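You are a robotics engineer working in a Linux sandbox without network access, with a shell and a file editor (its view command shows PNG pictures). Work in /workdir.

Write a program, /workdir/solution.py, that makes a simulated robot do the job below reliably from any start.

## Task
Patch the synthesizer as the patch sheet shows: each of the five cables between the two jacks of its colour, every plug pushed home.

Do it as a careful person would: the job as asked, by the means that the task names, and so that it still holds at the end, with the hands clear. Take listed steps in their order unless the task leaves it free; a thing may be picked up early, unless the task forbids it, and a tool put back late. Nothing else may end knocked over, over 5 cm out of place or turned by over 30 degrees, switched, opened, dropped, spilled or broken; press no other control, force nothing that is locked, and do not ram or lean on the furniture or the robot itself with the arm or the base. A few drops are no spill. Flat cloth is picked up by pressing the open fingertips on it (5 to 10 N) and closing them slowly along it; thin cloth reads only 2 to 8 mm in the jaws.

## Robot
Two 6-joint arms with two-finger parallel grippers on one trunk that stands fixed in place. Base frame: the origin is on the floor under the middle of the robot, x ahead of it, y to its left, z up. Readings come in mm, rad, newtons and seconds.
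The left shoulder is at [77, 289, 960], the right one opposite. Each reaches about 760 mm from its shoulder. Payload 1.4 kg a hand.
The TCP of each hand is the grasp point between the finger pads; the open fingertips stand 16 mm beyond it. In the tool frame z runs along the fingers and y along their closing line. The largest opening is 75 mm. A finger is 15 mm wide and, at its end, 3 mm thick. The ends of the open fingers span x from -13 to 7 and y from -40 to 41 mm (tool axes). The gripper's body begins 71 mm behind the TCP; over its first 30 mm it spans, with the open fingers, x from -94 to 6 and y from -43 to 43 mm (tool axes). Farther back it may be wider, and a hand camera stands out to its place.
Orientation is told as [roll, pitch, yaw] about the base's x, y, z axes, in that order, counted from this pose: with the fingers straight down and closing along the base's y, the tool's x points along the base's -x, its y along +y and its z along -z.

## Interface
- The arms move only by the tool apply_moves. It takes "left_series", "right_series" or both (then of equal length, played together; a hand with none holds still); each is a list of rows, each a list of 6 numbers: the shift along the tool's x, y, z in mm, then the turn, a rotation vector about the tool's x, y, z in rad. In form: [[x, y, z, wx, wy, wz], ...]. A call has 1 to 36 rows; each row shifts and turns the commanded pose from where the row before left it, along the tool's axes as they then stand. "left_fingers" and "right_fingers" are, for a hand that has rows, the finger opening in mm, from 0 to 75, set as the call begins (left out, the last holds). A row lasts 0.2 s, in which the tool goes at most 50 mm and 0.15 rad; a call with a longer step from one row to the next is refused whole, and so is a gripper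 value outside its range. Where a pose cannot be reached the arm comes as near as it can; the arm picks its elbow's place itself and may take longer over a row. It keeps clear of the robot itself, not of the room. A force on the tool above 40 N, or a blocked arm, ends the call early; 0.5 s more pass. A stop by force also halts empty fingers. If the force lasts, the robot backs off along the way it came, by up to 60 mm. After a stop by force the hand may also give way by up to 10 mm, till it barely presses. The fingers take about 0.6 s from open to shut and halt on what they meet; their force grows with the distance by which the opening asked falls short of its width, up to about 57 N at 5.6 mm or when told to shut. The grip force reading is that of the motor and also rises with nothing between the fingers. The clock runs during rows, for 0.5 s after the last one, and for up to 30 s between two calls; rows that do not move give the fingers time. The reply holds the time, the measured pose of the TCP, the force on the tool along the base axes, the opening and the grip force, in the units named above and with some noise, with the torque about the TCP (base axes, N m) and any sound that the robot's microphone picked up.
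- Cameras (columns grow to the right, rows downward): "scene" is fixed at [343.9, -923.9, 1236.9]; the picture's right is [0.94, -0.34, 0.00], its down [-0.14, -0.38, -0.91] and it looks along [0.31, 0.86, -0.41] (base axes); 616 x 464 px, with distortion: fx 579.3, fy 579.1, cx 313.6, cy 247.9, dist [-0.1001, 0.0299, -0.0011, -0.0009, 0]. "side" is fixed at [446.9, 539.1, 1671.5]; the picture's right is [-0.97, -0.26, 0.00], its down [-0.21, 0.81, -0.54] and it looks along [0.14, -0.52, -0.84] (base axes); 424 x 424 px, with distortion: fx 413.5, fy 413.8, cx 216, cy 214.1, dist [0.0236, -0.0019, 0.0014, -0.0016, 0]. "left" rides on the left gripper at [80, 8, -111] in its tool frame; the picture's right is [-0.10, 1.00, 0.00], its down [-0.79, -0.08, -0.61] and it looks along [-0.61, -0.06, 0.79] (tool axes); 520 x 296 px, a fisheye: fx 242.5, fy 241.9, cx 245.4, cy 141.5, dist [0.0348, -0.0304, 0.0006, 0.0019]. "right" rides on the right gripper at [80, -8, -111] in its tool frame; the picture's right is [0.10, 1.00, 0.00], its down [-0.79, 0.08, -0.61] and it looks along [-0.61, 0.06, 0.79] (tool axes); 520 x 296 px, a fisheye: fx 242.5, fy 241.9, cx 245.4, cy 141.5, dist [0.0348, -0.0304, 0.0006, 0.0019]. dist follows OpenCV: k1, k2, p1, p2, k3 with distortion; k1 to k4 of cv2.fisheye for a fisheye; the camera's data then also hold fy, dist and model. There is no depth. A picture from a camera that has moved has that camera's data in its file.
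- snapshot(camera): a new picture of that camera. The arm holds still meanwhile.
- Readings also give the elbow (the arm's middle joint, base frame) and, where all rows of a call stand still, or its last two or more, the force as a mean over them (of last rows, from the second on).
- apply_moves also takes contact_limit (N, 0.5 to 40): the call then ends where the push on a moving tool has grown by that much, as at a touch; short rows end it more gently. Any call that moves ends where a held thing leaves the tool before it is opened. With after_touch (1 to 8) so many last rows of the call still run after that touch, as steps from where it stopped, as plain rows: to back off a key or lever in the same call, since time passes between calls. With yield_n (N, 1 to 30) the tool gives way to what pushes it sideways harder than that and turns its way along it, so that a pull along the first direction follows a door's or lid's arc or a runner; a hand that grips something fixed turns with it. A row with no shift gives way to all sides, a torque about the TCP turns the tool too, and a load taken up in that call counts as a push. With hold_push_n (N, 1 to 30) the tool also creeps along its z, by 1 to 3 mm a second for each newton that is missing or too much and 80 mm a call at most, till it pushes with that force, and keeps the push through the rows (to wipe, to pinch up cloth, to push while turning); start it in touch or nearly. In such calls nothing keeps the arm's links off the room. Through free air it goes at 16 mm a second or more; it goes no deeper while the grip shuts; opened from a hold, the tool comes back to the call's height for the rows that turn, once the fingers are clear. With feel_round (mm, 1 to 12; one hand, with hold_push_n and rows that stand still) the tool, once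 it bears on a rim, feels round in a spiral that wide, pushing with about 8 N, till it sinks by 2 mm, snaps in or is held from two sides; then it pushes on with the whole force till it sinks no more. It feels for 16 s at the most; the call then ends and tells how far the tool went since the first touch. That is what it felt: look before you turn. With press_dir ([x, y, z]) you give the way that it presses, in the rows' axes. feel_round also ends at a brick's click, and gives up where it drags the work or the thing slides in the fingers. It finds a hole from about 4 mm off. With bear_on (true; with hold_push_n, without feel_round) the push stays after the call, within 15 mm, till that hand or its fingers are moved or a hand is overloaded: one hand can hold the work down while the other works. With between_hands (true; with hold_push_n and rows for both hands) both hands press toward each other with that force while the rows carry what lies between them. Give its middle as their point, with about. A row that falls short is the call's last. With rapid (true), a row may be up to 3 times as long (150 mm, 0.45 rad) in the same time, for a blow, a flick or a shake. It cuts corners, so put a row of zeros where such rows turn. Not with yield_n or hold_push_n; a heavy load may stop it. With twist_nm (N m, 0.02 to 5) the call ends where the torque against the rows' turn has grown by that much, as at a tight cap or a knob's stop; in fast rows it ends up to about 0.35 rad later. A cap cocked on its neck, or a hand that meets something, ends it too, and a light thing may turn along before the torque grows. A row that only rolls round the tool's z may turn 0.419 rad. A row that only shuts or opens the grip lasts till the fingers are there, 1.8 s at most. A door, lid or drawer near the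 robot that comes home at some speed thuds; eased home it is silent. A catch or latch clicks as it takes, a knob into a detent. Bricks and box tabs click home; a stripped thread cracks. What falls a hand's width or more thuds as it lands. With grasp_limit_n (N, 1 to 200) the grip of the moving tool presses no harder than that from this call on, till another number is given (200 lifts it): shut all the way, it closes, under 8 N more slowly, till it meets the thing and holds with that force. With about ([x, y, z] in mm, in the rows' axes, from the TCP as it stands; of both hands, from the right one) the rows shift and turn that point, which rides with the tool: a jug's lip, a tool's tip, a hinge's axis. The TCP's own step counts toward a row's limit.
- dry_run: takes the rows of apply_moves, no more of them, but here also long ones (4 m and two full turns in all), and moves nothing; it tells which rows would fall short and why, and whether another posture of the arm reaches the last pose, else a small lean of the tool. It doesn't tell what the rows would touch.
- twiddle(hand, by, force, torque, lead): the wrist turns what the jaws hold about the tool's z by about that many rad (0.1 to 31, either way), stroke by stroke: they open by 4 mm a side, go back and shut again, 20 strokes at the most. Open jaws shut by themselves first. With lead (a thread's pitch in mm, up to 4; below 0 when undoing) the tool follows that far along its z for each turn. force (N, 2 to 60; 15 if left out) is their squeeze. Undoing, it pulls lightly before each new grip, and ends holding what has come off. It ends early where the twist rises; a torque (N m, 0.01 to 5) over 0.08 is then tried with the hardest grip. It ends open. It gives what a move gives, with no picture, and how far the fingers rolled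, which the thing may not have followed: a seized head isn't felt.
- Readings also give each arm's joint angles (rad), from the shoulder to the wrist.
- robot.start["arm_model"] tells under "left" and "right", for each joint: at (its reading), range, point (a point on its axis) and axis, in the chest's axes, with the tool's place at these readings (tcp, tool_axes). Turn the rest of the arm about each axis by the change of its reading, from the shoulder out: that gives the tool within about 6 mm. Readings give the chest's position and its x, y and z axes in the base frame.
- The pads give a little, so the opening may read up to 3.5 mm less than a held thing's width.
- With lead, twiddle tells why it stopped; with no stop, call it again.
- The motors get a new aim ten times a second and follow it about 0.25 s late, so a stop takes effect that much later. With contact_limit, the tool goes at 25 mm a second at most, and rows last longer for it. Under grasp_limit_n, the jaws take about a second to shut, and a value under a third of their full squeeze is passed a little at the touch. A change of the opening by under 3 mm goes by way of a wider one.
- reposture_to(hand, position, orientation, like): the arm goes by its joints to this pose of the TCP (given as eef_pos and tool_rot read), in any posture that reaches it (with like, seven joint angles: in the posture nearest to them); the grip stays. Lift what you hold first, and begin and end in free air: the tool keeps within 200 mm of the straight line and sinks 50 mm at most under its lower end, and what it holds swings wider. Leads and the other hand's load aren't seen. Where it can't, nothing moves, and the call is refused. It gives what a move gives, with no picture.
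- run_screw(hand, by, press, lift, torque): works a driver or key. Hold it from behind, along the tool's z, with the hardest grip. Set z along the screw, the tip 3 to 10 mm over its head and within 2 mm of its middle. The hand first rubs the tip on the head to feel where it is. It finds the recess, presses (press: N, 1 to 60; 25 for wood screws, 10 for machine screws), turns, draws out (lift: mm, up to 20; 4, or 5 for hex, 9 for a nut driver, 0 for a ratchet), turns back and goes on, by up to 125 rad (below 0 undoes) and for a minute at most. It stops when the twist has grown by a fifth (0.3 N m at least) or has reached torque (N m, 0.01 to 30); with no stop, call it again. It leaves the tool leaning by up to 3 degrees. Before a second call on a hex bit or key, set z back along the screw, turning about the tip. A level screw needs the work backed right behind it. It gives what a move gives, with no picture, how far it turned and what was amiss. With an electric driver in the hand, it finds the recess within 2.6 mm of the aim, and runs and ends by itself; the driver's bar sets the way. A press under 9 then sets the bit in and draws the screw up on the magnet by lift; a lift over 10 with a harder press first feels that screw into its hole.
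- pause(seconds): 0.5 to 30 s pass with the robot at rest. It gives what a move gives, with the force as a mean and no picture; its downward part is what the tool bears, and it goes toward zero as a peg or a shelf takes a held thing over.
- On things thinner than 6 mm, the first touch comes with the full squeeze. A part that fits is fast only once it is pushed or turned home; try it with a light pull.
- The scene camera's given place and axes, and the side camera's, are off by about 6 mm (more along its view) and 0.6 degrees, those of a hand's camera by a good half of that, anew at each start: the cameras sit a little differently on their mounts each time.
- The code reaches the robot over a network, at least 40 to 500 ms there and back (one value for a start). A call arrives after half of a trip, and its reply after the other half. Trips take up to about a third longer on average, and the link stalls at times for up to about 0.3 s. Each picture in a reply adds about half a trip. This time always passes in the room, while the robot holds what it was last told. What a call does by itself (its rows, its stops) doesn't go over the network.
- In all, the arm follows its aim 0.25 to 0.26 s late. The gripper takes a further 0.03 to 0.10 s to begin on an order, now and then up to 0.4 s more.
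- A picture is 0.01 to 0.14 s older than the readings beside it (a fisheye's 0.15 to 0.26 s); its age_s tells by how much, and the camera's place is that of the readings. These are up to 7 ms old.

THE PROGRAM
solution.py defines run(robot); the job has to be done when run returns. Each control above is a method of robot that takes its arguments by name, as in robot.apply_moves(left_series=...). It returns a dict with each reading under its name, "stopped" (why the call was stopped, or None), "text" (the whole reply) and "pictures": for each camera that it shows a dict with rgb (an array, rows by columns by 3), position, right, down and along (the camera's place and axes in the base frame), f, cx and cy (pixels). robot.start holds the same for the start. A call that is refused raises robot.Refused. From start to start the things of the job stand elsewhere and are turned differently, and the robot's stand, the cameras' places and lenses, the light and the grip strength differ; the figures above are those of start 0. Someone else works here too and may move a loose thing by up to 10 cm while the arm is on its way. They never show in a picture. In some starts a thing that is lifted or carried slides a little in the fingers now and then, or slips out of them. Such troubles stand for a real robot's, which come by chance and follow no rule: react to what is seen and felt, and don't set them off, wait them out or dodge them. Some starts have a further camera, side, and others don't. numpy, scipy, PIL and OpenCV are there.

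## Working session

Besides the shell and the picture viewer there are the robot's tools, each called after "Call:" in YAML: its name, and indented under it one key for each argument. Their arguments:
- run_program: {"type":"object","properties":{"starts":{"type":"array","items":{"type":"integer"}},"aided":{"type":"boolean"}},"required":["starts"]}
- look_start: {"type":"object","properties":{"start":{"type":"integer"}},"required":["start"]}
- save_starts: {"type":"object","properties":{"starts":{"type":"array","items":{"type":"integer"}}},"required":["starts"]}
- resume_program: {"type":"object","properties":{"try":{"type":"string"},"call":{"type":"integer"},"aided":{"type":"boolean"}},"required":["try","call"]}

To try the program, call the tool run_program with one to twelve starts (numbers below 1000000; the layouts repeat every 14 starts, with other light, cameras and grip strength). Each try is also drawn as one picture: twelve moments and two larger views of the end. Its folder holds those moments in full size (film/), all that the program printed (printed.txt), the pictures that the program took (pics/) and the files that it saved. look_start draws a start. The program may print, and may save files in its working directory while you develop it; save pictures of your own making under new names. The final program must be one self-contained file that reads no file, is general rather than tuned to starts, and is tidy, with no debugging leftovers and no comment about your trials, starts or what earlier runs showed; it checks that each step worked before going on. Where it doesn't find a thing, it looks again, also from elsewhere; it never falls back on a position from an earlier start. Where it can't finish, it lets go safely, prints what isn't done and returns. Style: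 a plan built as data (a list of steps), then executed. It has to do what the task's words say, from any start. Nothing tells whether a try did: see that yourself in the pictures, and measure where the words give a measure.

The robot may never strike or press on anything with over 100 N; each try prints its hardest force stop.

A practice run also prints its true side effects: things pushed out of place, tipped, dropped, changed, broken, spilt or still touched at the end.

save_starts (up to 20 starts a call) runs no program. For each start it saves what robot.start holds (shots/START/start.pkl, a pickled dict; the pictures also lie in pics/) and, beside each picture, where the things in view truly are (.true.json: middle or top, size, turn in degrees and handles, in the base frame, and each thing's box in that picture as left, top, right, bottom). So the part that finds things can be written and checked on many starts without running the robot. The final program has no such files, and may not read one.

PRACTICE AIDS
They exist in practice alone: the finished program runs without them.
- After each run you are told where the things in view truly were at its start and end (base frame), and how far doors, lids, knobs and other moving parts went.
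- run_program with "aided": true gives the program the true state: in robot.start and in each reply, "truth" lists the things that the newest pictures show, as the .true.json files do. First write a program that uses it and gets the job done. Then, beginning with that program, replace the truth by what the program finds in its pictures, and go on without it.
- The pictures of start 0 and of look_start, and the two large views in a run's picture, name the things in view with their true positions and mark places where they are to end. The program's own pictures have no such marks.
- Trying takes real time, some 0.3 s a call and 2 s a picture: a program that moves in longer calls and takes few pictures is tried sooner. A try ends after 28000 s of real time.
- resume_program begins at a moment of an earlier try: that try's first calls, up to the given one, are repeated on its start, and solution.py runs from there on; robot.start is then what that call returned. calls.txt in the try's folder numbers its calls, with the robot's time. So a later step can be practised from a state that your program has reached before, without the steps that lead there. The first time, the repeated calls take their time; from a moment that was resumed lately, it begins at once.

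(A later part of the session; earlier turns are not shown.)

```bash
cd /workdir; sed -n 400,801p src/g_work.py
```

```text
            views = self.locate(colour)
        except Trouble:
            if loose:
                raise
            self.unplug(colour, seating)
            return False
        for plug, own in itertools.product(self.lying[colour], self.patch[colour]):
            if plug.back[2] > .8 and norm(self.panel.inv() @ plug.tip - jack_place(own) - ENTERED * UP) < 10:
                self.seated[own] = colour
                return False
        grasps = filter(None, [self.choose_grasp(plug, seating, self.clutter(views, plug)) for plug in self.lying[colour]])
        way = min((self.way_from(grasp, colour, jack, seating) for grasp in grasps), default=Way(np.inf),
                  key=lambda way: way.cost + norm(way.grasp.point - place) / 15)
        awkward = way.cost > 28 or way.grasp.bite < SURE_BITE or any(map(self.lies_behind, self.lying[colour]))
        if loose and awkward and (self.moves[colour] < 3 or way.cost == np.inf) and self.lay_out(colour, seating, views):
            return False
        if not loose and (way.cost == np.inf and self.setbacks[colour] > 1 or way.lay and len(self.staged[colour]) > 3):
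            self.unplug(colour, seating)
            return False
        if way.cost == np.inf:
            raise Blocked(f"no hand gets at a {colour} plug")
        self.take(way.grasp, colour)
        if way.relay:
            self.change_hold(way.relay, colour)
        elif way.lay:
            self.staged[colour].append(way.lay.plug.middle)
            self.lay(way.lay, colour)
        return not way.lay

    # -- seating

    def watch(self, arm, spot, views):
        """A picture of a spot just over the panel from this arm, as much from the side as the others allow."""
        def worth(eyes, jacks):
            way = unit(eyes - spot)
            value = differs(eyes, spot, views) * np.minimum(jacks, 8) * (jacks > 4) * norm(way[:, :2]) ** 2
            if self.holder:
                value *= .3 + abs(way @ self.holder.pose.R[:, 1])
            return value * np.clip((way[:, 2] - .15) / .2, 0, 1) / norm(eyes - spot)

        return self.view_from_best([arm], spot, worth)

    def fit_hold(self, colour, view, outlines, spread):
        """Fit the held plug to a new picture and to earlier outlines. Gives the outlines that show it."""
        self.check_grip()
        if view is None or view.doubt > 1.5:
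            return outlines
        tried = outlines + [Outline(view, colour, self.holder.pose, self.held)]
        held, shown = fit_upright(tried, squared(self.held), FINGERS_FROM + 6, spread)
        axis = held.R[:, 2]  # DEV
        log(f"hold {held.p} was {self.held.p} lean {np.degrees(np.arctan2(-axis[0], -axis[2])):.1f} side {np.degrees(axis[1]):.1f} {shown} from {self.panel.inv() @ view.pose.p}")  # DEV
        if not shown[-1]:
            return outlines
        self.held = held
        check_hand(self, self.holder, colour, held, False)  # DEV
        return list(itertools.compress(tried, shown))

    def measure_hold(self, colour, shunned):
        """Find how the plug sits in the hand, from two looks of the other that differ from the shunned. Gives the outlines."""
        arm, views, outlines = self.holder, list(shunned), []
        for _ in range(4):
            view = self.watch(self.other(arm), arm.pose @ self.held @ [0, 0, PIN + 2], views)
            views += [view] if view else []
            outlines = self.fit_hold(colour, view, outlines, self.spread)
            if len(outlines) > 1:
                break
        if not outlines:
            raise Trouble("the plug does not show in the hand")
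        return outlines

    def touching(self, tool, height):
        """The command for the held pin to stand so far over the panel; or, below 0, to press on it or sink into a jack."""
        return self.holder.pressing(tool.shifted(height * UP), self.held.p, max(-height / 2.5, 0))

    def sweep(self, mouth, cable, turn):
        """Slide the pin over the panel to push a cable off the jack, each way in turn. Tells whether that was called for and could be done."""
        if (norm(cable) < PLUG_RADIUS + 1).sum() < 5:
            return False
        arm, middle = self.holder, cable[norm(cable) < norm(cable).min() + 3].mean(0)
        across = heading(azimuth(np.linalg.eigh(np.cov(cable.T))[1][:, 2]) + np.pi / 2)
        across, tool = across * np.copysign(1, across @ middle) * (-1) ** (turn // 2), mouth @ self.held.inv()
        for way, side in itertools.product((across, -across), (5 * (-1) ** turn, -5 * (-1) ** turn)):
            track = [tool.shifted(side * np.cross(UP, way) + s * way) for s in np.linspace(middle @ way - 9, 22, 12)]
            if all(self.can_take(arm, pose, 12) and min(self.clearance(arm, pose, 12)) > 2 for pose in track):
                log("SWEEP", way @ self.panel.R, side, middle @ self.panel.R, len(cable))  # DEV
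                trim = arm.approach(track[0].shifted(7 * UP), UP, 1.5)
                arm.play([self.touching(track[0].shifted(trim), height) for height in (4, 1, -2)]
                         + [self.touching(pose.shifted(trim), -2) for pose in track], rest=2)
                log("swept to", (arm.pose @ self.held.p - mouth.p) @ self.panel.R, arm.force); film(self, self.other(arm))  # DEV
                arm.line(track[-1].shifted(20 * UP), step=6)
                return True
        return False

    def line_up(self, colour, mouth, outlines):
        """Bring the pin just over the jack, as the other hand's camera sees it. Gives the shift that the command needs."""
        arm, watcher, trim = self.holder, self.other(self.holder), 0.
        for _ in range(3):
            trim = arm.approach(mouth.shifted(5 * UP) @ self.held.inv(), UP, .6, trim)
            before, spot = self.held, arm.pose @ self.held @ [0, 0, PIN + 2]
            if self.sees_past_holder(watcher, watcher.pose @ watcher.camera, spot):
                view = self.look(watcher)
            else:
                log("hidden")  # DEV
                view = self.watch(watcher, spot, [outline.view for outline in outlines[:-1]])
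            self.fit_hold(colour, view, outlines[:-1], HOLD_SPREAD / 2)
            if norm(((arm.pose @ self.held.p) - (arm.pose @ before.p))[:2]) < .6:
                break
        return trim

    def enter(self, mouth, trim):
        """Let the pin down into the jack, lightly, and rub it round if it stands on the rim. Tells whether it is in."""
        arm, tool = self.holder, (mouth @ self.held.inv()).shifted(trim)
        ways = [[self.touching(tool, height) for height in (3, 1, -1, -3, -5)]]
        ways += [[self.touching(tool.shifted(radius * heading(turn)), -5) for turn in rad(range(0, 390, 24))] for radius in RUBS]
        depths = []
        for way in ways:
            arm.play(way + [self.touching(tool, -7)], rest=3)
            log("enter tip", arm.pose @ self.held.p - mouth.p, arm.force)  # DEV
            depths.append((mouth.p - arm.pose @ self.held.p)[2])
            if depths[-1] > max([4.8] + [depth + 1.2 for depth in depths[:-1]][:1]) and arm.force[2] < 8:
                return True
        return False

    def push(self, mouth, most):
        """Push the entered plug straight down, harder and harder, till it snaps or up to this force."""
        arm, held, before = self.holder, self.held, self.ear.snaps
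        entered = arm.pose @ held.p

        def at(height):
            return Pose([*entered[:2], mouth.p[2] + height], mouth.R) @ held.inv()

        for force in range(5, most + 1, 3):
            depth = max((arm.pose @ held.p - mouth.p)[2] - 1.5, HOME - 3)
            arm.line(arm.pressing(at(depth), held.p, force), rest=3)
            log("push", force, "tip", arm.pose @ held.p - mouth.p, arm.force, self.ear.snaps - before)  # DEV
            self.strained = arm.force[2] > 16
            if self.ear.snaps > before or norm(arm.force) > force + 10:
                break
        arm.line(at(max((arm.pose @ held.p - mouth.p)[2], HOME)), rest=2)

    def grip_anew(self, mouth):
        """Take a fresh hold of the plug that stands in the jack, as steep as the arm allows. Gives the upright mouth."""
        arm, tip = self.holder, self.holder.pose @ self.held.p
        upright = Pose(mouth.p, rot([0, 0, azimuth(mouth.R[:, 0])]))
        plug = Pose([*tip[:2], max(tip[2], mouth.p[2] + ENTERED - 2)], upright.R)
        for held in (in_hand(rad(lean)) for lean in (65, 70, 75, 80)):
            if all(self.can_take(arm, plug.shifted(h * UP) @ held.inv(), NARROW, 5, .08) for h in (0, HOME - ENTERED)):
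                arm.line(arm.pose, rest=2)
                arm.grip(16)
                arm.line(plug @ held.inv(), step=4, rest=2)
                arm.line((plug @ held.inv()).shifted(.7 * (plug.p - arm.pose @ held.p)), rest=2)
                arm.grip(0)
                self.held = held
                log("regrip", arm.pose @ held.p - plug.p)  # DEV
                self.check_grip()
                return upright
        return mouth

    def push_home(self, mouth):
        """Push the entered plug till it snaps, with a fresh hold where it jams or the hand lacks room, and let go."""
        before = self.ear.snaps
        with contextlib.suppress(Trouble):
            self.park(self.other(self.holder))
        tips, rest = self.clearance(self.holder, mouth.shifted(HOME * UP) @ self.held.inv(), NARROW)
        self.push(mouth, 17 if tips > 2 and rest > 7 else 5)
        for most in (17, 17, 20):
            if self.ear.snaps == before:
                mouth = self.grip_anew(mouth)
                self.push(mouth, most)
        self.withdraw()

    def withdraw(self):
        """Let go of a plug that stands in a jack."""
        arm = self.holder
        self.let_go(arm, NARROW, self.raised(arm, arm.pose @ Pose([0, 0, -22]), 6, NARROW))
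        with contextlib.suppress(Trouble):
            arm.line(self.raised(arm, arm.pose @ Pose([0, 0, -15]), 55, NARROW), step=20)

    def mend_hold(self, colour, jack):
        """Take a better hold of a plug that does not go into its jack."""
        arm, place = self.holder, self.panel @ jack_place(jack)
        _, relay = self.choose_relay(arm, self.held, self.seating_costs(jack), arm.pose.p, place, self.anchor(colour))
        if relay is None:
            raise Trouble("the plug sits too badly in the hand")
        self.change_hold(relay, colour)

    def insert(self, colour, jack):
        """Carry the held plug to its jack, clear that of cables, and push the plug in."""
        arm, slants, views, sweeps, misses = self.holder, rad([0, -2, 2, -4, 4, -6, 6]), [], 0, 0
        for _ in range(9):
            seat = self.seat_for(arm, self.held, jack, slants=slants)
            if seat is None or misses == 3:
                self.mend_hold(colour, jack)
                misses = 0
                continue
            log("mouth turn", np.degrees(seat.turn), seat.cost)  # DEV
            over = seat.mouth.shifted(16 * UP) @ self.held.inv()
            if norm(over.p - arm.pose.p) > 35 or norm(over.minus(arm.pose)[3:]) > .3:
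                self.carry(colour, seat.mouth.p, over.shifted(24 * UP))
            arm.line(over, step=8, rest=3)
            outlines = self.measure_hold(colour, views[-misses:][:1] if misses else [])
            views = [outline.view for outline in outlines]
            seat = self.seat_for(arm, self.held, jack, seat.turn + rad([0, -7.5, 7.5]), slants)
            if seat is None or norm((seat.mouth.p - arm.pose @ self.held.p)[:2]) > 20:
                continue
            if sweeps < 4 and self.sweep(seat.mouth, self.cable_at(jack, views), sweeps):
                sweeps += 1
                continue
            mouth = seat.mouth.shifted(seat.mouth.R @ (AIM * [1, 1 if arm.hand == "right" else -1, 0]))
            if self.enter(mouth, self.line_up(colour, mouth, outlines)):
                self.seated[jack] = colour
                self.push_home(mouth)
                return
            arm.line(arm.pose.shifted(12 * UP), step=6)
            misses += 1
        raise Trouble("the pin does not find the jack")

    def gap_at(self, views, jack, colour):
        """How far the plug in a jack stands from home, and the evidence that there is one."""
        place, fits = self.panel @ jack_place(jack), []

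        def prior(plug):
            return np.r_[(plug.tip - place)[:2] / .4, (plug.tip[2] - place[2] - HOME) / 8, plug.back[:2] / .05]

        windows = [Window(view, colour, self.panel, place + 18 * UP) for view in views]
        for gap in (0, 6):
            plug = fit_plug(windows, Plug(place + (HOME + MIDDLE + gap) * UP, UP), prior)
            fits.append((plug_evidence(windows, plug), plug.tip[2] - place[2] - HOME))
        evidence, gap = max(fits)
        log(f"gap {jack} {gap:.1f} evidence {evidence:.2f} of {len(views)}")  # DEV
        check_seat(self, jack, colour)  # DEV
        return gap, evidence

    def inspect(self, jack, views):
        """How far the plug in a jack stands from home; one that seems to stand out is looked at again. Adds to the views."""
        spot, gap = self.panel @ jack_place(jack) + 8 * UP, UNSEEN
        arms = sorted(self.arms.values(), key=lambda arm: norm(spot - SHOULDER[arm.hand]))
        for arm in [arms[0], *arms, arms[1], None]:
            if len(views) > 1:
                fitted, evidence = self.gap_at(views, jack, self.seated[jack])
                gap = fitted if evidence > .7 else MISSING if evidence < -1.5 else UNSEEN
                if gap < 2.6 or gap != UNSEEN and abs(evidence) > 2:
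                    break
            view = arm and self.watch(arm, spot, views)
            views += [view] if view else []
        return gap

    def take_seated(self, jack, gap):
        """Take hold of a plug that stands in its jack, so far from home. Gives the pose at the jack's mouth."""
        colour = self.seated.pop(jack)
        seating = self.seating_costs(jack)
        hand, lean = min(seating, key=seating.get, default=(None, None))
        seat = hand and self.seat_for(self.arms[hand], in_hand(rad(lean)), jack)
        self.seated[jack] = colour
        if seat is None:
            raise Blocked("no hand gets at the seated plug")
        arm, held = self.arms[hand], in_hand(rad(lean))
        tool = seat.mouth.shifted((HOME + gap) * UP) @ held.inv()
        self.park(self.other(arm))
        self.travel(arm, self.raised(arm, tool @ Pose([0, 0, -30]), 40, NARROW), fingers=NARROW + 2)
        arm.approach(tool, -tool.R[:, 2], 1.5)
        arm.grip(0)
        self.holder, self.held, self.trail = arm, held, [tool.shifted(50 * UP)]
        self.check_grip()
        return seat.mouth

    def pull_out(self, jack):
        """Draw the held plug out of its jack, harder and harder."""
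        arm, tool = self.holder, self.holder.pose
        for force in range(6, 31, 4):
            if arm.pose.p[2] < tool.p[2] + 11:
                arm.line(arm.pressing(tool.shifted(10 * UP), self.held.p, -force), rest=2)
                log("pull", force, arm.pose.p - tool.p, arm.force, arm.opening)  # DEV
        if arm.pose.p[2] < tool.p[2] + 11 or not 7 < arm.opening < 14:
            arm.line(tool, rest=2)
            self.withdraw()
            raise Blocked("the plug does not come out of its jack")
        self.home.discard(jack)
        del self.seated[jack]
        arm.line(self.raised(arm, tool, 50, 12), step=10)
        self.ear.home, self.spread = len(self.home), HOLD_SPREAD

    def seat_again(self, colour, jack):
        """Push home a plug that stands in its jack; every other time, take it out and put it in anew."""
        gap = self.inspect(jack, [])
        if gap == MISSING:
            self.lying[self.seated.pop(jack)] = [Plug(self.panel @ jack_place(jack), UP)]
            raise Trouble("the plug does not stand in its jack")
        mouth = self.take_seated(jack, np.clip(gap, 1, 6))
        if self.doubted[jack] in (2, 4):
            self.pull_out(jack)
            self.insert(colour, jack)
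        else:
            self.push_home(mouth)

    def unplug(self, colour, seating):
        """Pull the seated plug of a cable whose other plug cannot be had, and lay the whole cable out anew."""
        jack, self.staged[colour] = next(jack for jack in self.seated if self.seated[jack] == colour), []
        self.take_seated(jack, 0)
        haul = self.choose_haul(self.holder, self.held, seating, self.lanes_for(colour))
        if not haul:
            self.withdraw()
            raise Blocked(f"the {colour} cable cannot be laid out anew")
        self.pull_out(jack)
        self.bring_along(haul, colour)

    def plug_in(self, colour, jack):
        """One try at getting a plug of this colour home in this jack. Tells whether it is; else the cable may lie better."""
        self.checked, before = False, self.ear.snaps
        if jack in self.seated:
            self.seat_again(colour, jack)
        elif self.fetch(colour, jack):
            self.insert(colour, jack)
        else:
            return False
        snapped = self.ear.snaps > before
        if self.strained or not snapped:
            gap = self.inspect(jack, [])
            trusted = gap == UNSEEN and (snapped or self.doubted[jack]) or self.doubted[jack] > 3 and gap < 4
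            if gap > 2.6 and not trusted:
                self.doubted[jack] += 1
                self.ear.home -= snapped
                raise Trouble("the plug does not go home")
            self.ear.home += not snapped
        self.note_home(jack)
        return True

    def note_home(self, jack):
        colour = self.seated[jack]
        self.home.add(jack)
        self.staged[colour] = []
        if self.home.issuperset(self.patch[colour]):
            self.lying[colour] = []

    def review(self, closely=False):
        """Take those plugs as no longer home that were heard to pop or are seen to stand out. Tells whether all is well."""
        popped, views = len(self.home) - self.ear.home, []
        gaps = {jack: self.inspect(jack, views) for jack in sorted(self.home) if popped > 0 or closely}
        ranked = sorted(gaps, key=lambda jack: 2 * self.doubted[jack] - gaps[jack])
        loose = [jack for i, jack in enumerate(ranked) if i < popped or gaps[jack] > 4 and self.doubted[jack] < 2]
        if gaps: log("POPPED" if loose else "REVIEWED", loose, gaps)  # DEV
        self.home.difference_update(loose)
        self.doubted.update(loose)
        self.ear.home = len(self.home)
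        return not loose

    def check_all(self, *_):
        """Look at every plug that should be home, and clear the hands. Tells whether all are."""
        self.checked = True
        well = self.review(closely=True)
        self.free_hands()
        return well

    # -- when something has gone wrong

    def put_back(self, colour, jack):
        """Lay the held plug down for another try; with its whole cable, if that is loose."""
        arm, seating, pose = self.holder, self.seating_costs(jack), self.holder.pose @ self.held
        haul = self.anchor(colour) is None and self.choose_haul(arm, self.held, seating, self.lanes_for(colour))
        if haul:
            self.bring_along(haul, colour)
            return
        stages = self.stages_for(colour, jack, Plug(pose @ [0, 0, MIDDLE], pose.R[:, 2]))
        _, lay = self.choose_lay(arm, lean_of(self.held), seating, stages)
        if lay:
            self.lay(lay, colour)

    def recover(self, colour, jack):
        """After a step has failed: take a held plug back the way it came and lay it down, and clear the hands."""
        arm = self.holder
        if arm and self.held and 7 < arm.opening < 14 and jack not in self.seated:
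            with contextlib.suppress(Trouble):
                self.park(self.other(arm))
                reached = np.argmin([norm(pose.p - arm.pose.p) for pose in self.trail])
                arm.follow(self.trail[reached::-1], 15)
                self.put_back(colour, jack)
        if self.holder and self.held:
            self.lying[colour] = [Plug([*arm.pose.p[:2], self.ground(arm.pose.p)], UP)]
        if jack in self.seated and self.ear.home > len(self.home):
            self.note_home(jack)
        self.free_hands()

    def lowered(self, arm):
        """The pose straight below the hand from which a thing that it lets go has no way to fall."""
        pose = arm.pose
        for lower in (arm.pose.shifted(-depth * UP) for depth in range(10, 500, 10)):
            if (not self.can_take(arm, lower, WIDE) or min(self.clearance(arm, lower, WIDE)) < 15
                    or lower.p[2] < self.ground(lower.p) + 40):
                break
            pose = lower
        return pose

    def free_hands(self):
        arm = self.holder
        if arm:
            with contextlib.suppress(Trouble):
                arm.line(self.lowered(arm) if arm.opening > .4 else arm.pose, step=15)
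                self.let_go(arm, WIDE, self.raised(arm, arm.pose @ Pose([0, 0, -20]), 20, WIDE))
            self.holder = self.held = None
        for arm in 2 * list(self.arms.values()):
            with contextlib.suppress(Trouble):
                self.park(arm)
```

```bash
cd /workdir; cat src/z_run.py; cat src/e_sight.py
```

```text
# ---------------------------------------------------------------- the plan

Step = namedtuple("Step", "text action colour jack")
MOST_TRIES, MOST_TO_BRING_OUT = 26, 8  # for each cable
MOST_TIME = 5000.  # seconds


def prepare(bench):
    """Find the synthesizer, calibrate both arms on it, see where the cables lie and read the sheet."""
    first_views = [bench.picture(name) for name in bench.fixed]
    bench.find_panel(first_views)
    for view in first_views:
        bench.balance(view)
    for arm in bench.arms.values():
        bench.calibrate(arm)
    bench.settle_frames()
    bench.patch = bench.read_sheet(first_views + bench.survey())
    bench.behind = {colour for colour in bench.patch if all(map(bench.lies_behind, bench.lying[colour]))}
    bench.order = cable_order(bench)


def loose_side(bench, colour):
    """How far to the left of the panel's middle a cable's loose plugs lie."""
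    return np.mean([bench.from_above(plug.middle)[1] for plug in bench.lying[colour]] or [0])


def cable_order(bench):
    """The cables on the side that those from behind will span, the inner one first; then those; then the rest."""
    side = np.sign(sum(jack_place(jack)[1] for colour in bench.behind for jack in bench.patch[colour]) or 1)
    beside = sorted(set(bench.patch) - bench.behind, key=lambda colour: abs(loose_side(bench, colour)))
    first = [colour for colour in beside if side * loose_side(bench, colour) > 0]
    return list(dict.fromkeys(first + sorted(bench.behind) + beside))


def make_plan(bench):
    """The steps that are left.

    Cables are brought out from behind the synthesizer while the panel is bare. Then it goes cable by cable, the
    nearer jack first; but an IN jack waits for the OUT jack that it would bar. A look at all plugs comes last.
    """
    wanted, plan = {}, []
    for colour in bench.order:
        side = np.sign(loose_side(bench, colour))
        for jack in sorted(bench.patch[colour], key=lambda jack: -side * jack_place(jack)[1]):
            if jack not in bench.home:
                wanted[jack] = colour
        if colour in bench.behind:
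            outer = max(bench.patch[colour], key=lambda jack: abs(jack_place(jack)[1]))
            plan.append(Step(f"the {colour} cable out from behind the synthesizer", bench.bring_out, colour, outer))
    while wanted:
        jack = next(jack for jack in wanted if jack[0] == "OUT" or ("OUT", jack[1]) not in wanted)
        colour = wanted.pop(jack)
        plan.append(Step(f"a {colour} plug into {jack[0]} jack {jack[1] + 1}", bench.plug_in, colour, jack))
    if plan or not bench.checked:
        plan.append(Step("a look at all plugs", bench.check_all, None, None))
    return plan


def postpone(bench, colour):
    """Let the next unfinished cable go first."""
    order = bench.order
    later = [other for other in order[order.index(colour) + 1:] if not bench.home.issuperset(bench.patch[other])]
    if later:
        order.remove(colour)
        order.insert(order.index(later[0]) + 1, colour)


def attempt(bench, step):
    """Try a step once, and clear up if it fails. Tells whether it is done."""
    try:
        return step.action(step.colour, step.jack)
    except (Trouble, ArithmeticError, LookupError, ValueError, TypeError, AttributeError) as trouble:
        log("TROUBLE", trouble, "" if isinstance(trouble, Trouble) else __import__("traceback").format_exc())  # DEV
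        print(f"{step.text}: {trouble}")
        bench.recover(step.colour, step.jack)
        bench.setbacks[step.colour] += 1
        if step.action == bench.plug_in and (isinstance(trouble, Blocked) or bench.setbacks[step.colour] % 5 == 0):
            postpone(bench, step.colour)
        return False


def carry_out(bench, plan, tries):
    """Do the steps in turn, till one is not done or undoes an earlier one."""
    for step in plan:
        checkpoint(bench, tries)  # DEV
        log("=========", step.text)  # DEV
        done = attempt(bench, step)
        tries[step.colour] += 1
        if tries[step.colour] >= MOST_TO_BRING_OUT:
            bench.behind.discard(step.colour)
        if tries[step.colour] >= MOST_TRIES and step.colour in bench.order and not done:
            bench.order.remove(step.colour)
        if not bench.review() or not done:
            return


def work(bench, tries):
    while bench.ear.time < MOST_TIME and (plan := make_plan(bench)):
        carry_out(bench, plan, tries)


def run(robot):
    bench = Patcher(robot)
    try:
        prepare(bench)
        work(bench, Counter())
    except Trouble as trouble:
        print(trouble)
    if bench.panel:
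        bench.free_hands()
    left = [f"a {colour} plug into {row} jack {column + 1}" for colour, jacks in bench.patch.items()
            for row, column in jacks if (row, column) not in bench.home]
    print("Not done: " + "; ".join(left or ["the whole patch"]) if left or not bench.patch else "All plugs are home.")

# ---------------------------------------------------------------- seeing plugs

# The coloured parts of a plug along its axis: from, to, radius.
SECTIONS = ((PIN, PIN + BODY, PLUG_RADIUS), (PIN + BODY, PLUG_LENGTH, 3.1), (PLUG_LENGTH, PLUG_LENGTH + 7, CABLE_RADIUS))
FARTHEST_LOOK = 460.
REACH = np.array([[-300., -640., -200.], [268., 640., 400.]])  # where plugs are looked for (table frame)


class Plug:
    """The middle of a plug's body and the direction from there to its cable."""

    def __init__(self, middle, back):
        self.middle, self.back = np.array(middle, float), unit(back)
        self.tip = self.at(0)

    def at(self, distance):
        return self.middle + (distance - MIDDLE) * self.back

    def lowest(self):
        rim = PLUG_RADIUS * np.hypot(*self.back[:2])
        return min(self.tip[2] - PIN_RADIUS / 2, self.at(PIN)[2] - rim, self.at(PIN + BODY)[2] - rim)


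def outside_plug(eye, rays, middles, backs, sections=SECTIONS):
    """By how much each ray misses each of these plugs (plugs by rays); below 0 where it hits."""
    tips = middles - MIDDLE * backs - eye
    cos = backs @ rays.T
    sin = np.sqrt(np.maximum(1 - cos * cos, 1e-6))
    across = abs(np.cross(backs, tips) @ rays.T) / sin
    along = (cos * (tips @ rays.T) - (backs * tips).sum(1)[:, None]) / sin
    misses = []
    for start, end, radius in sections:
        bulge = abs(cos) * np.sqrt(np.maximum(radius ** 2 - across ** 2, 0))
        misses.append(np.maximum(across - radius, np.maximum(start * sin - along, along - end * sin) - bulge))
    return np.min(misses, 0)


class Window:
    """The pixels of a picture round a place, with how much each one tells about a plug of one colour."""

    def __init__(self, view, colour, panel, place, radius=42.):
        self.eye, self.doubt = view.pose.p, np.hypot(view.doubt, view.spread * norm(place - panel.p))
        distance = norm(place - self.eye)
        self.pixel = distance / view.f[0]
        centre, half = view.project(place), radius / self.pixel * 1.2
        stride = max(1, int(.9 / self.pixel))
        u, v = np.meshgrid(*[np.arange(max(0, int(c - half)), min(n, int(c + half)), stride)
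                             for c, n in zip(centre, view.size)])
        u, v = u.ravel(), v.ravel()
        self.rays = view.rays(np.stack([u, v], -1))
        self.value = view.colour(colour)[v, u]
        others = cv2.dilate((view.cable_pixels() > (view.colour(colour) > .2)).astype(np.uint8), np.ones((3, 3)))
        hidden = (view.clear[v, u] == 0) | (others[v, u] > 0) | screened(panel, self.eye, self.eye + distance * self.rays)
        self.weight = np.where(hidden, self.value > .5, 1.) * (self.rays @ unit(place - self.eye) > distance / np.hypot(distance, radius))
        self.shift = np.zeros(3)

    def cover(self, middles, backs, softness, pixels=np.s_[:]):
        miss = outside_plug(self.eye + self.shift, self.rays[pixels], middles, backs)
        return 1 / (1 + np.exp(np.clip(miss / max(softness, .4 * self.pixel), -30, 30)))

    def near(self, plug, reach):
        miss = outside_plug(self.eye + self.shift, self.rays, plug.middle[None], plug.back[None])[0]
        return np.flatnonzero((miss < reach) & (self.weight > 0))

    def agreement(self, plug):
        """The share of the plug's body that is in sight, how much of that has the colour, and how much round it."""
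        arguments = (self.eye + self.shift, self.rays, plug.middle[None], plug.back[None])
        body, whole = outside_plug(*arguments, SECTIONS[:1])[0], outside_plug(*arguments)[0]
        inner = (body < -self.pixel / 2) & (self.weight > 0)
        rim = (whole > 1.2 * self.pixel) & (body < 3 + 1.2 * self.pixel) & (self.weight > 0)
        stem = (whole < -self.pixel / 4) & (body > 2) & (self.weight > 0)
        in_sight = inner.sum() / max((body < -self.pixel / 2).sum(), 1)
        return np.array([in_sight] + [(self.value[part].sum() + 2 * usual) / (part.sum() + 2)
                                      for part, usual in ((inner, .5), (rim, .2), (stem, .7))])


def fit_plug(windows, plug, prior, softness=(2., 2., 1.2, 1.2, .6, .6, 0, 0, 0, 0)):
    """Move a plug till its outline matches all windows. prior(plug) gives further misfits, in sigmas."""
    steps, count = np.vstack([np.zeros(6), np.diag([.05] * 3 + [.003] * 3)]), len(windows)
    for window in windows:
        window.shift = np.zeros(3)
    for soft in softness:
        variants = [Plug(plug.middle + s[:3], plug.back + s[3:]) for s in steps]
        middles, backs = np.array([p.middle for p in variants]), np.array([p.back for p in variants])
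        info, pull = np.diag([.01] * 3 + [4.] * 3 + [0.] * 3 * count), np.zeros(6 + 3 * count)

        def add(misfits, columns, signs):
            J = ((misfits[1:] - misfits[0]) / steps[1:].sum(1)[:, None])[signs[0]] * signs[1][:, None]
            info[np.ix_(columns, columns)] += J @ J.T
            pull[columns] -= J @ misfits[0]

        add(np.array([prior(p) for p in variants]), np.arange(6), (np.arange(6), np.ones(6)))
        for i, window in enumerate(windows):
            pixels, own = window.near(plug, 4 * max(soft, window.pixel)), 6 + 3 * i + np.arange(3)
            add(window.cover(middles, backs, soft, pixels) - window.value[pixels], np.r_[:6, own],
                (np.r_[:6, :3], np.r_[np.ones(6), -np.ones(3)]))
            info[own, own] += window.doubt ** -2
            pull[own] -= window.shift / window.doubt ** 2
        step = np.linalg.solve(info, pull)
        step /= max(1, norm(step[:3]) / 4, norm(step[3:6]) / .25)
        plug = Plug(plug.middle + step[:3], plug.back + step[3:6])
        for i, window in enumerate(windows):
            window.shift = window.shift + step[6 + 3 * i:9 + 3 * i]
    plug.spread = np.linalg.inv(info)[:3, :3]
    return plug


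def plug_evidence(windows, plug):
    """How well the windows bear a plug out: about 1 for each that shows it, below 0 for each that denies it."""
    total = 0.
    for window in windows:
        in_sight, inner, rim, stem = window.agreement(plug)
        strain = max(norm(window.shift) / window.doubt - 2, 0)
        total += min(1.5 * in_sight, 1) * min(1.35 / window.pixel, 1) ** 2 * max(1 - 3 * (1 - inner) - 1.5 * rim - .8 * (1 - stem) - .3 * strain, -1)
    return total


def sphere_directions(count):
    z = np.linspace(-1, 1, count)
    turn = 2.39996 * np.arange(count)
    return np.stack([np.sqrt(1 - z * z) * np.cos(turn), np.sqrt(1 - z * z) * np.sin(turn), z], -1)


class Sight(Bench):
    """Finds plugs and cables in pictures."""

    def from_above(self, points):
        return (self.panel.inv() @ points)[..., :2]

    def ground(self, point):
        """The height of what is under a point: the panel, the mat or the table."""
        if box_distance(self.from_above(point), CASE[:, :2]) < 0:
            return self.panel.p[2]
        return self.panel.p[2] + (MAT if box_distance((self.table.inv() @ point)[:2], MAT[:, :2]) < 5 else TABLE)[1, 2]

    def flat(self, plug):
        """How far a plug is from lying flat on the ground, in sigmas."""
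        return np.array([(plug.middle[2] - PLUG_RADIUS - self.ground(plug.middle)) / .3, plug.back[2] / .005])

    def resting(self, plug):
        """A plug most likely touches the ground, and most likely lies flat; it is not sunk into the table."""
        height, slope = (plug.lowest() - self.ground(plug.middle)) / 1.2, plug.back[2] / .06
        over_table = (self.table.inv() @ plug.middle)[0] > TABLE[0, 0] + 15
        sunk = over_table * min(plug.lowest() - self.panel.p[2] - TABLE[1, 2], 0) / .7
        return np.array([height / (1 + (height / 2) ** 2) ** .4, slope / (1 + (slope / 1.5) ** 2) ** .45, sunk])

    def thick_places(self, views, colour, top):
        """Places at which the pictures show this colour as thick as a plug's body."""
        widths = [cv2.distanceTransform((v.colour(colour) > .45).astype(np.uint8), cv2.DIST_L2, 5) for v in views]
        widest = [cv2.dilate(w, np.ones((5, 5))) for w in widths]
        heights, found = self.mat + np.r_[PLUG_RADIUS, -60:top:3], []
        for view, width in zip(views, widths):
            ridge = cv2.GaussianBlur(width, (0, 0), 1.5)
            for pixel in np.argwhere((ridge == cv2.dilate(ridge, np.ones((7, 7)))) & (width > 1.3))[:, ::-1]:
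                points = view.on_level(np.tile(pixel, (len(heights), 1)), heights)
                local = self.table.inv() @ points
                score = .4 * (heights == heights[0]) - .002 * abs(heights - self.mat)
                for other, wide in zip(views, widest):
                    pixel_size = norm(points - other.pose.p) / other.f[0]
                    radius = (other.sample(wide, other.project(points)) - .5) * pixel_size
                    match = np.maximum(1 - (np.maximum(5.8 - radius, .8 * (radius - 5.8)) / (1.8 + pixel_size)) ** 2, -1)
                    counts = self.in_sight(other, points) & (norm(points - other.pose.p) < FARTHEST_LOOK) | (other is view)
                    score += np.where(counts, match, np.maximum(match, 0))
                score[(box_distance(self.panel.inv() @ points, CASE) < 0) | (box_distance(local, REACH) > 0)
                      | ((local[:, 0] > CASE[0, 0]) & (heights < self.mat - 8))] = -9
                found += [(score.max(), points[score.argmax()]), (score[0], points[0])]
        places = []
        for score, point in sorted(found, key=lambda f: -f[0]):
            if score > .6 and all(norm(point - p) > 12 for p in places):
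                places.append(point)
        return places

    def plug_at(self, views, colour, place):
        """The plug that fits the pictures best about this place, with the evidence for it."""
        windows = [Window(view, colour, self.panel, place) for view in views if norm(view.pose.p - place) < FARTHEST_LOOK]
        windows = [window for window in windows if window.weight.any()]
        backs = np.vstack([sphere_directions(140)[42:], [heading(a) for a in rad(np.arange(0, 360, 15))]])
        misfit = np.zeros(len(backs))
        for window in windows:
            pixels = np.flatnonzero(window.weight)[::3]
            cover = window.cover(np.tile(place, (len(backs), 1)), backs, 1.5, pixels)
            misfit += ((cover - window.value[pixels]) ** 2).sum(1) * window.pixel ** 2
        back, level, fits = backs[misfit.argmin()], backs[-24:][misfit[-24:].argmin()], []
        starts = [(level, self.flat), (-level, self.flat), (back, self.resting), (back * [-1, -1, 1], self.resting)]
        for start, prior in starts + [(-back, self.resting)] * int(back[2] > .3):
            plug = fit_plug(windows, Plug(place, start), prior)
            evidence = plug_evidence(windows, plug)
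            fits.append((evidence + .2 * (prior == self.flat), evidence, plug))
        return max(fits, key=lambda fit: fit[0])[1:]

    def loose_plugs(self, views, colour, top=130.):
        """The plugs of this colour that the pictures show outside the jacks, the surest first."""
        taken = [self.panel @ (jack_place(jack) + [0, 0, BODY / 2]) for jack in self.seated]
        found = []

        def try_at(place):
            if any(norm(place - p) < 14 for p in taken + [plug.middle for _, plug in found]):
                return None
            evidence, plug = self.plug_at(views, colour, place)
            log(f"    {colour} at {self.panel.inv() @ plug.middle} heading {np.degrees(azimuth(plug.back)):.0f} rise {np.degrees(np.arcsin(plug.back[2])):.0f} evidence {evidence:.2f}")  # DEV
            found.extend([(evidence, plug)] * int(evidence > .5))
            return plug

        places = self.thick_places(views, colour, top)[:8]
        for place, plug in [(place, try_at(place)) for place in places]:
            if plug and len(found) + list(self.seated.values()).count(colour) < 2 and place[2] < self.mat + 10:
                for side in (-15, 15):  # two plugs side by side show as one
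                    try_at(plug.middle + side * np.cross(plug.back, UP))
        plugs = []
        for evidence, plug in sorted(found, key=lambda f: -f[0]):
            plug.evidence = evidence
            if all(norm(plug.middle - p) > 11 for p in taken + [other.middle for other in plugs]):
                plugs.append(plug)
        return plugs[:2 - list(self.seated.values()).count(colour)]

    def clutter(self, views, plug):
        """Points round a plug at which the pictures show other plugs and cables."""
        steps = np.arange(-48., 49, 3)
        grid = np.array(list(itertools.product(steps, steps, (2, 6, 10, 15, 21, 28))))
        grid = (grid + [*plug.middle[:2], self.ground(plug.middle)]).reshape(len(steps), -1, 3)
        shown, denied = 0, False
        for view in views:
            own = outside_plug(view.pose.p, unit(grid - view.pose.p).reshape(-1, 3), plug.middle[None], plug.back[None]) < 2.5
            seen = self.in_sight(view, grid) & ~own.reshape(grid.shape[:2])
            coloured = view.sample(cv2.dilate(view.cable_pixels(), np.ones((3, 3))), view.project(grid)) > 0
            shown, denied = shown + (seen & coloured), denied | (seen & ~coloured)
        return grid[(shown > 1) & ~denied]

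    def cable_at(self, jack, views):
        """The points of cables that lie on the panel round a jack, as two or more pictures agree; from the jack's middle."""
        grid = plane_grid((-14, 14), (-14, 14), 1., CABLE_RADIUS).reshape(-1, 3)
        pixels, found = [view.project(self.panel @ (jack_place(jack) + grid)) for view in views], np.zeros(len(grid), bool)
        seen = np.array([view.sample(view.clear, places) > 0 for view, places in zip(views, pixels)])
        for colour in COLOURS:
            shown = np.array([view.sample(view.colour(colour), places) > .4 for view, places in zip(views, pixels)])
            found |= ((shown & seen).sum(0) > 1) & (shown | ~seen).all(0)
        return (grid[found & (norm(grid) < 14)] * [1, 1, 0]) @ self.panel.R.T

    def cable_on_mat(self, views, colour, least):
        """Points along a cable where at least so many pictures show it on the mat, and its direction at each."""
        grid = self.table @ plane_grid(*MAT.T[:2], 1.5, CABLE_RADIUS - PANEL_HEIGHT)
        shown, denied = np.zeros(grid.shape[:2]), np.zeros(grid.shape[:2])
        for view in views:
            seen = self.in_sight(view, grid) & (norm(grid - view.pose.p) < 450)
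            value = view.sample(view.colour(colour), view.project(grid)) * seen
            shown += cv2.dilate(value, np.ones((3, 3))) > .35
            denied += cv2.erode(seen.astype(np.uint8), np.ones((7, 7))) * (cv2.dilate(value, np.ones((7, 7))) < .2)
        cloud, points, tangents = grid[(shown >= least) & (shown > 2 * denied)], [], []
        for point in cloud[::3]:
            if all(norm(point - other) > 8 for other in points[-60:]):
                near = cloud[norm(cloud - point) < 9]
                if len(near) > 10:
                    spreads, axes = np.linalg.eigh(np.cov(near.T))
                    if spreads[2] > 2 * spreads[1]:
                        points.append(point + axes[:, 1] * ((near.mean(0) - point) @ axes[:, 1]))
                        tangents.append(axes[:, 2])
        return np.reshape(points, (-1, 3)), np.reshape(tangents, (-1, 3))
```

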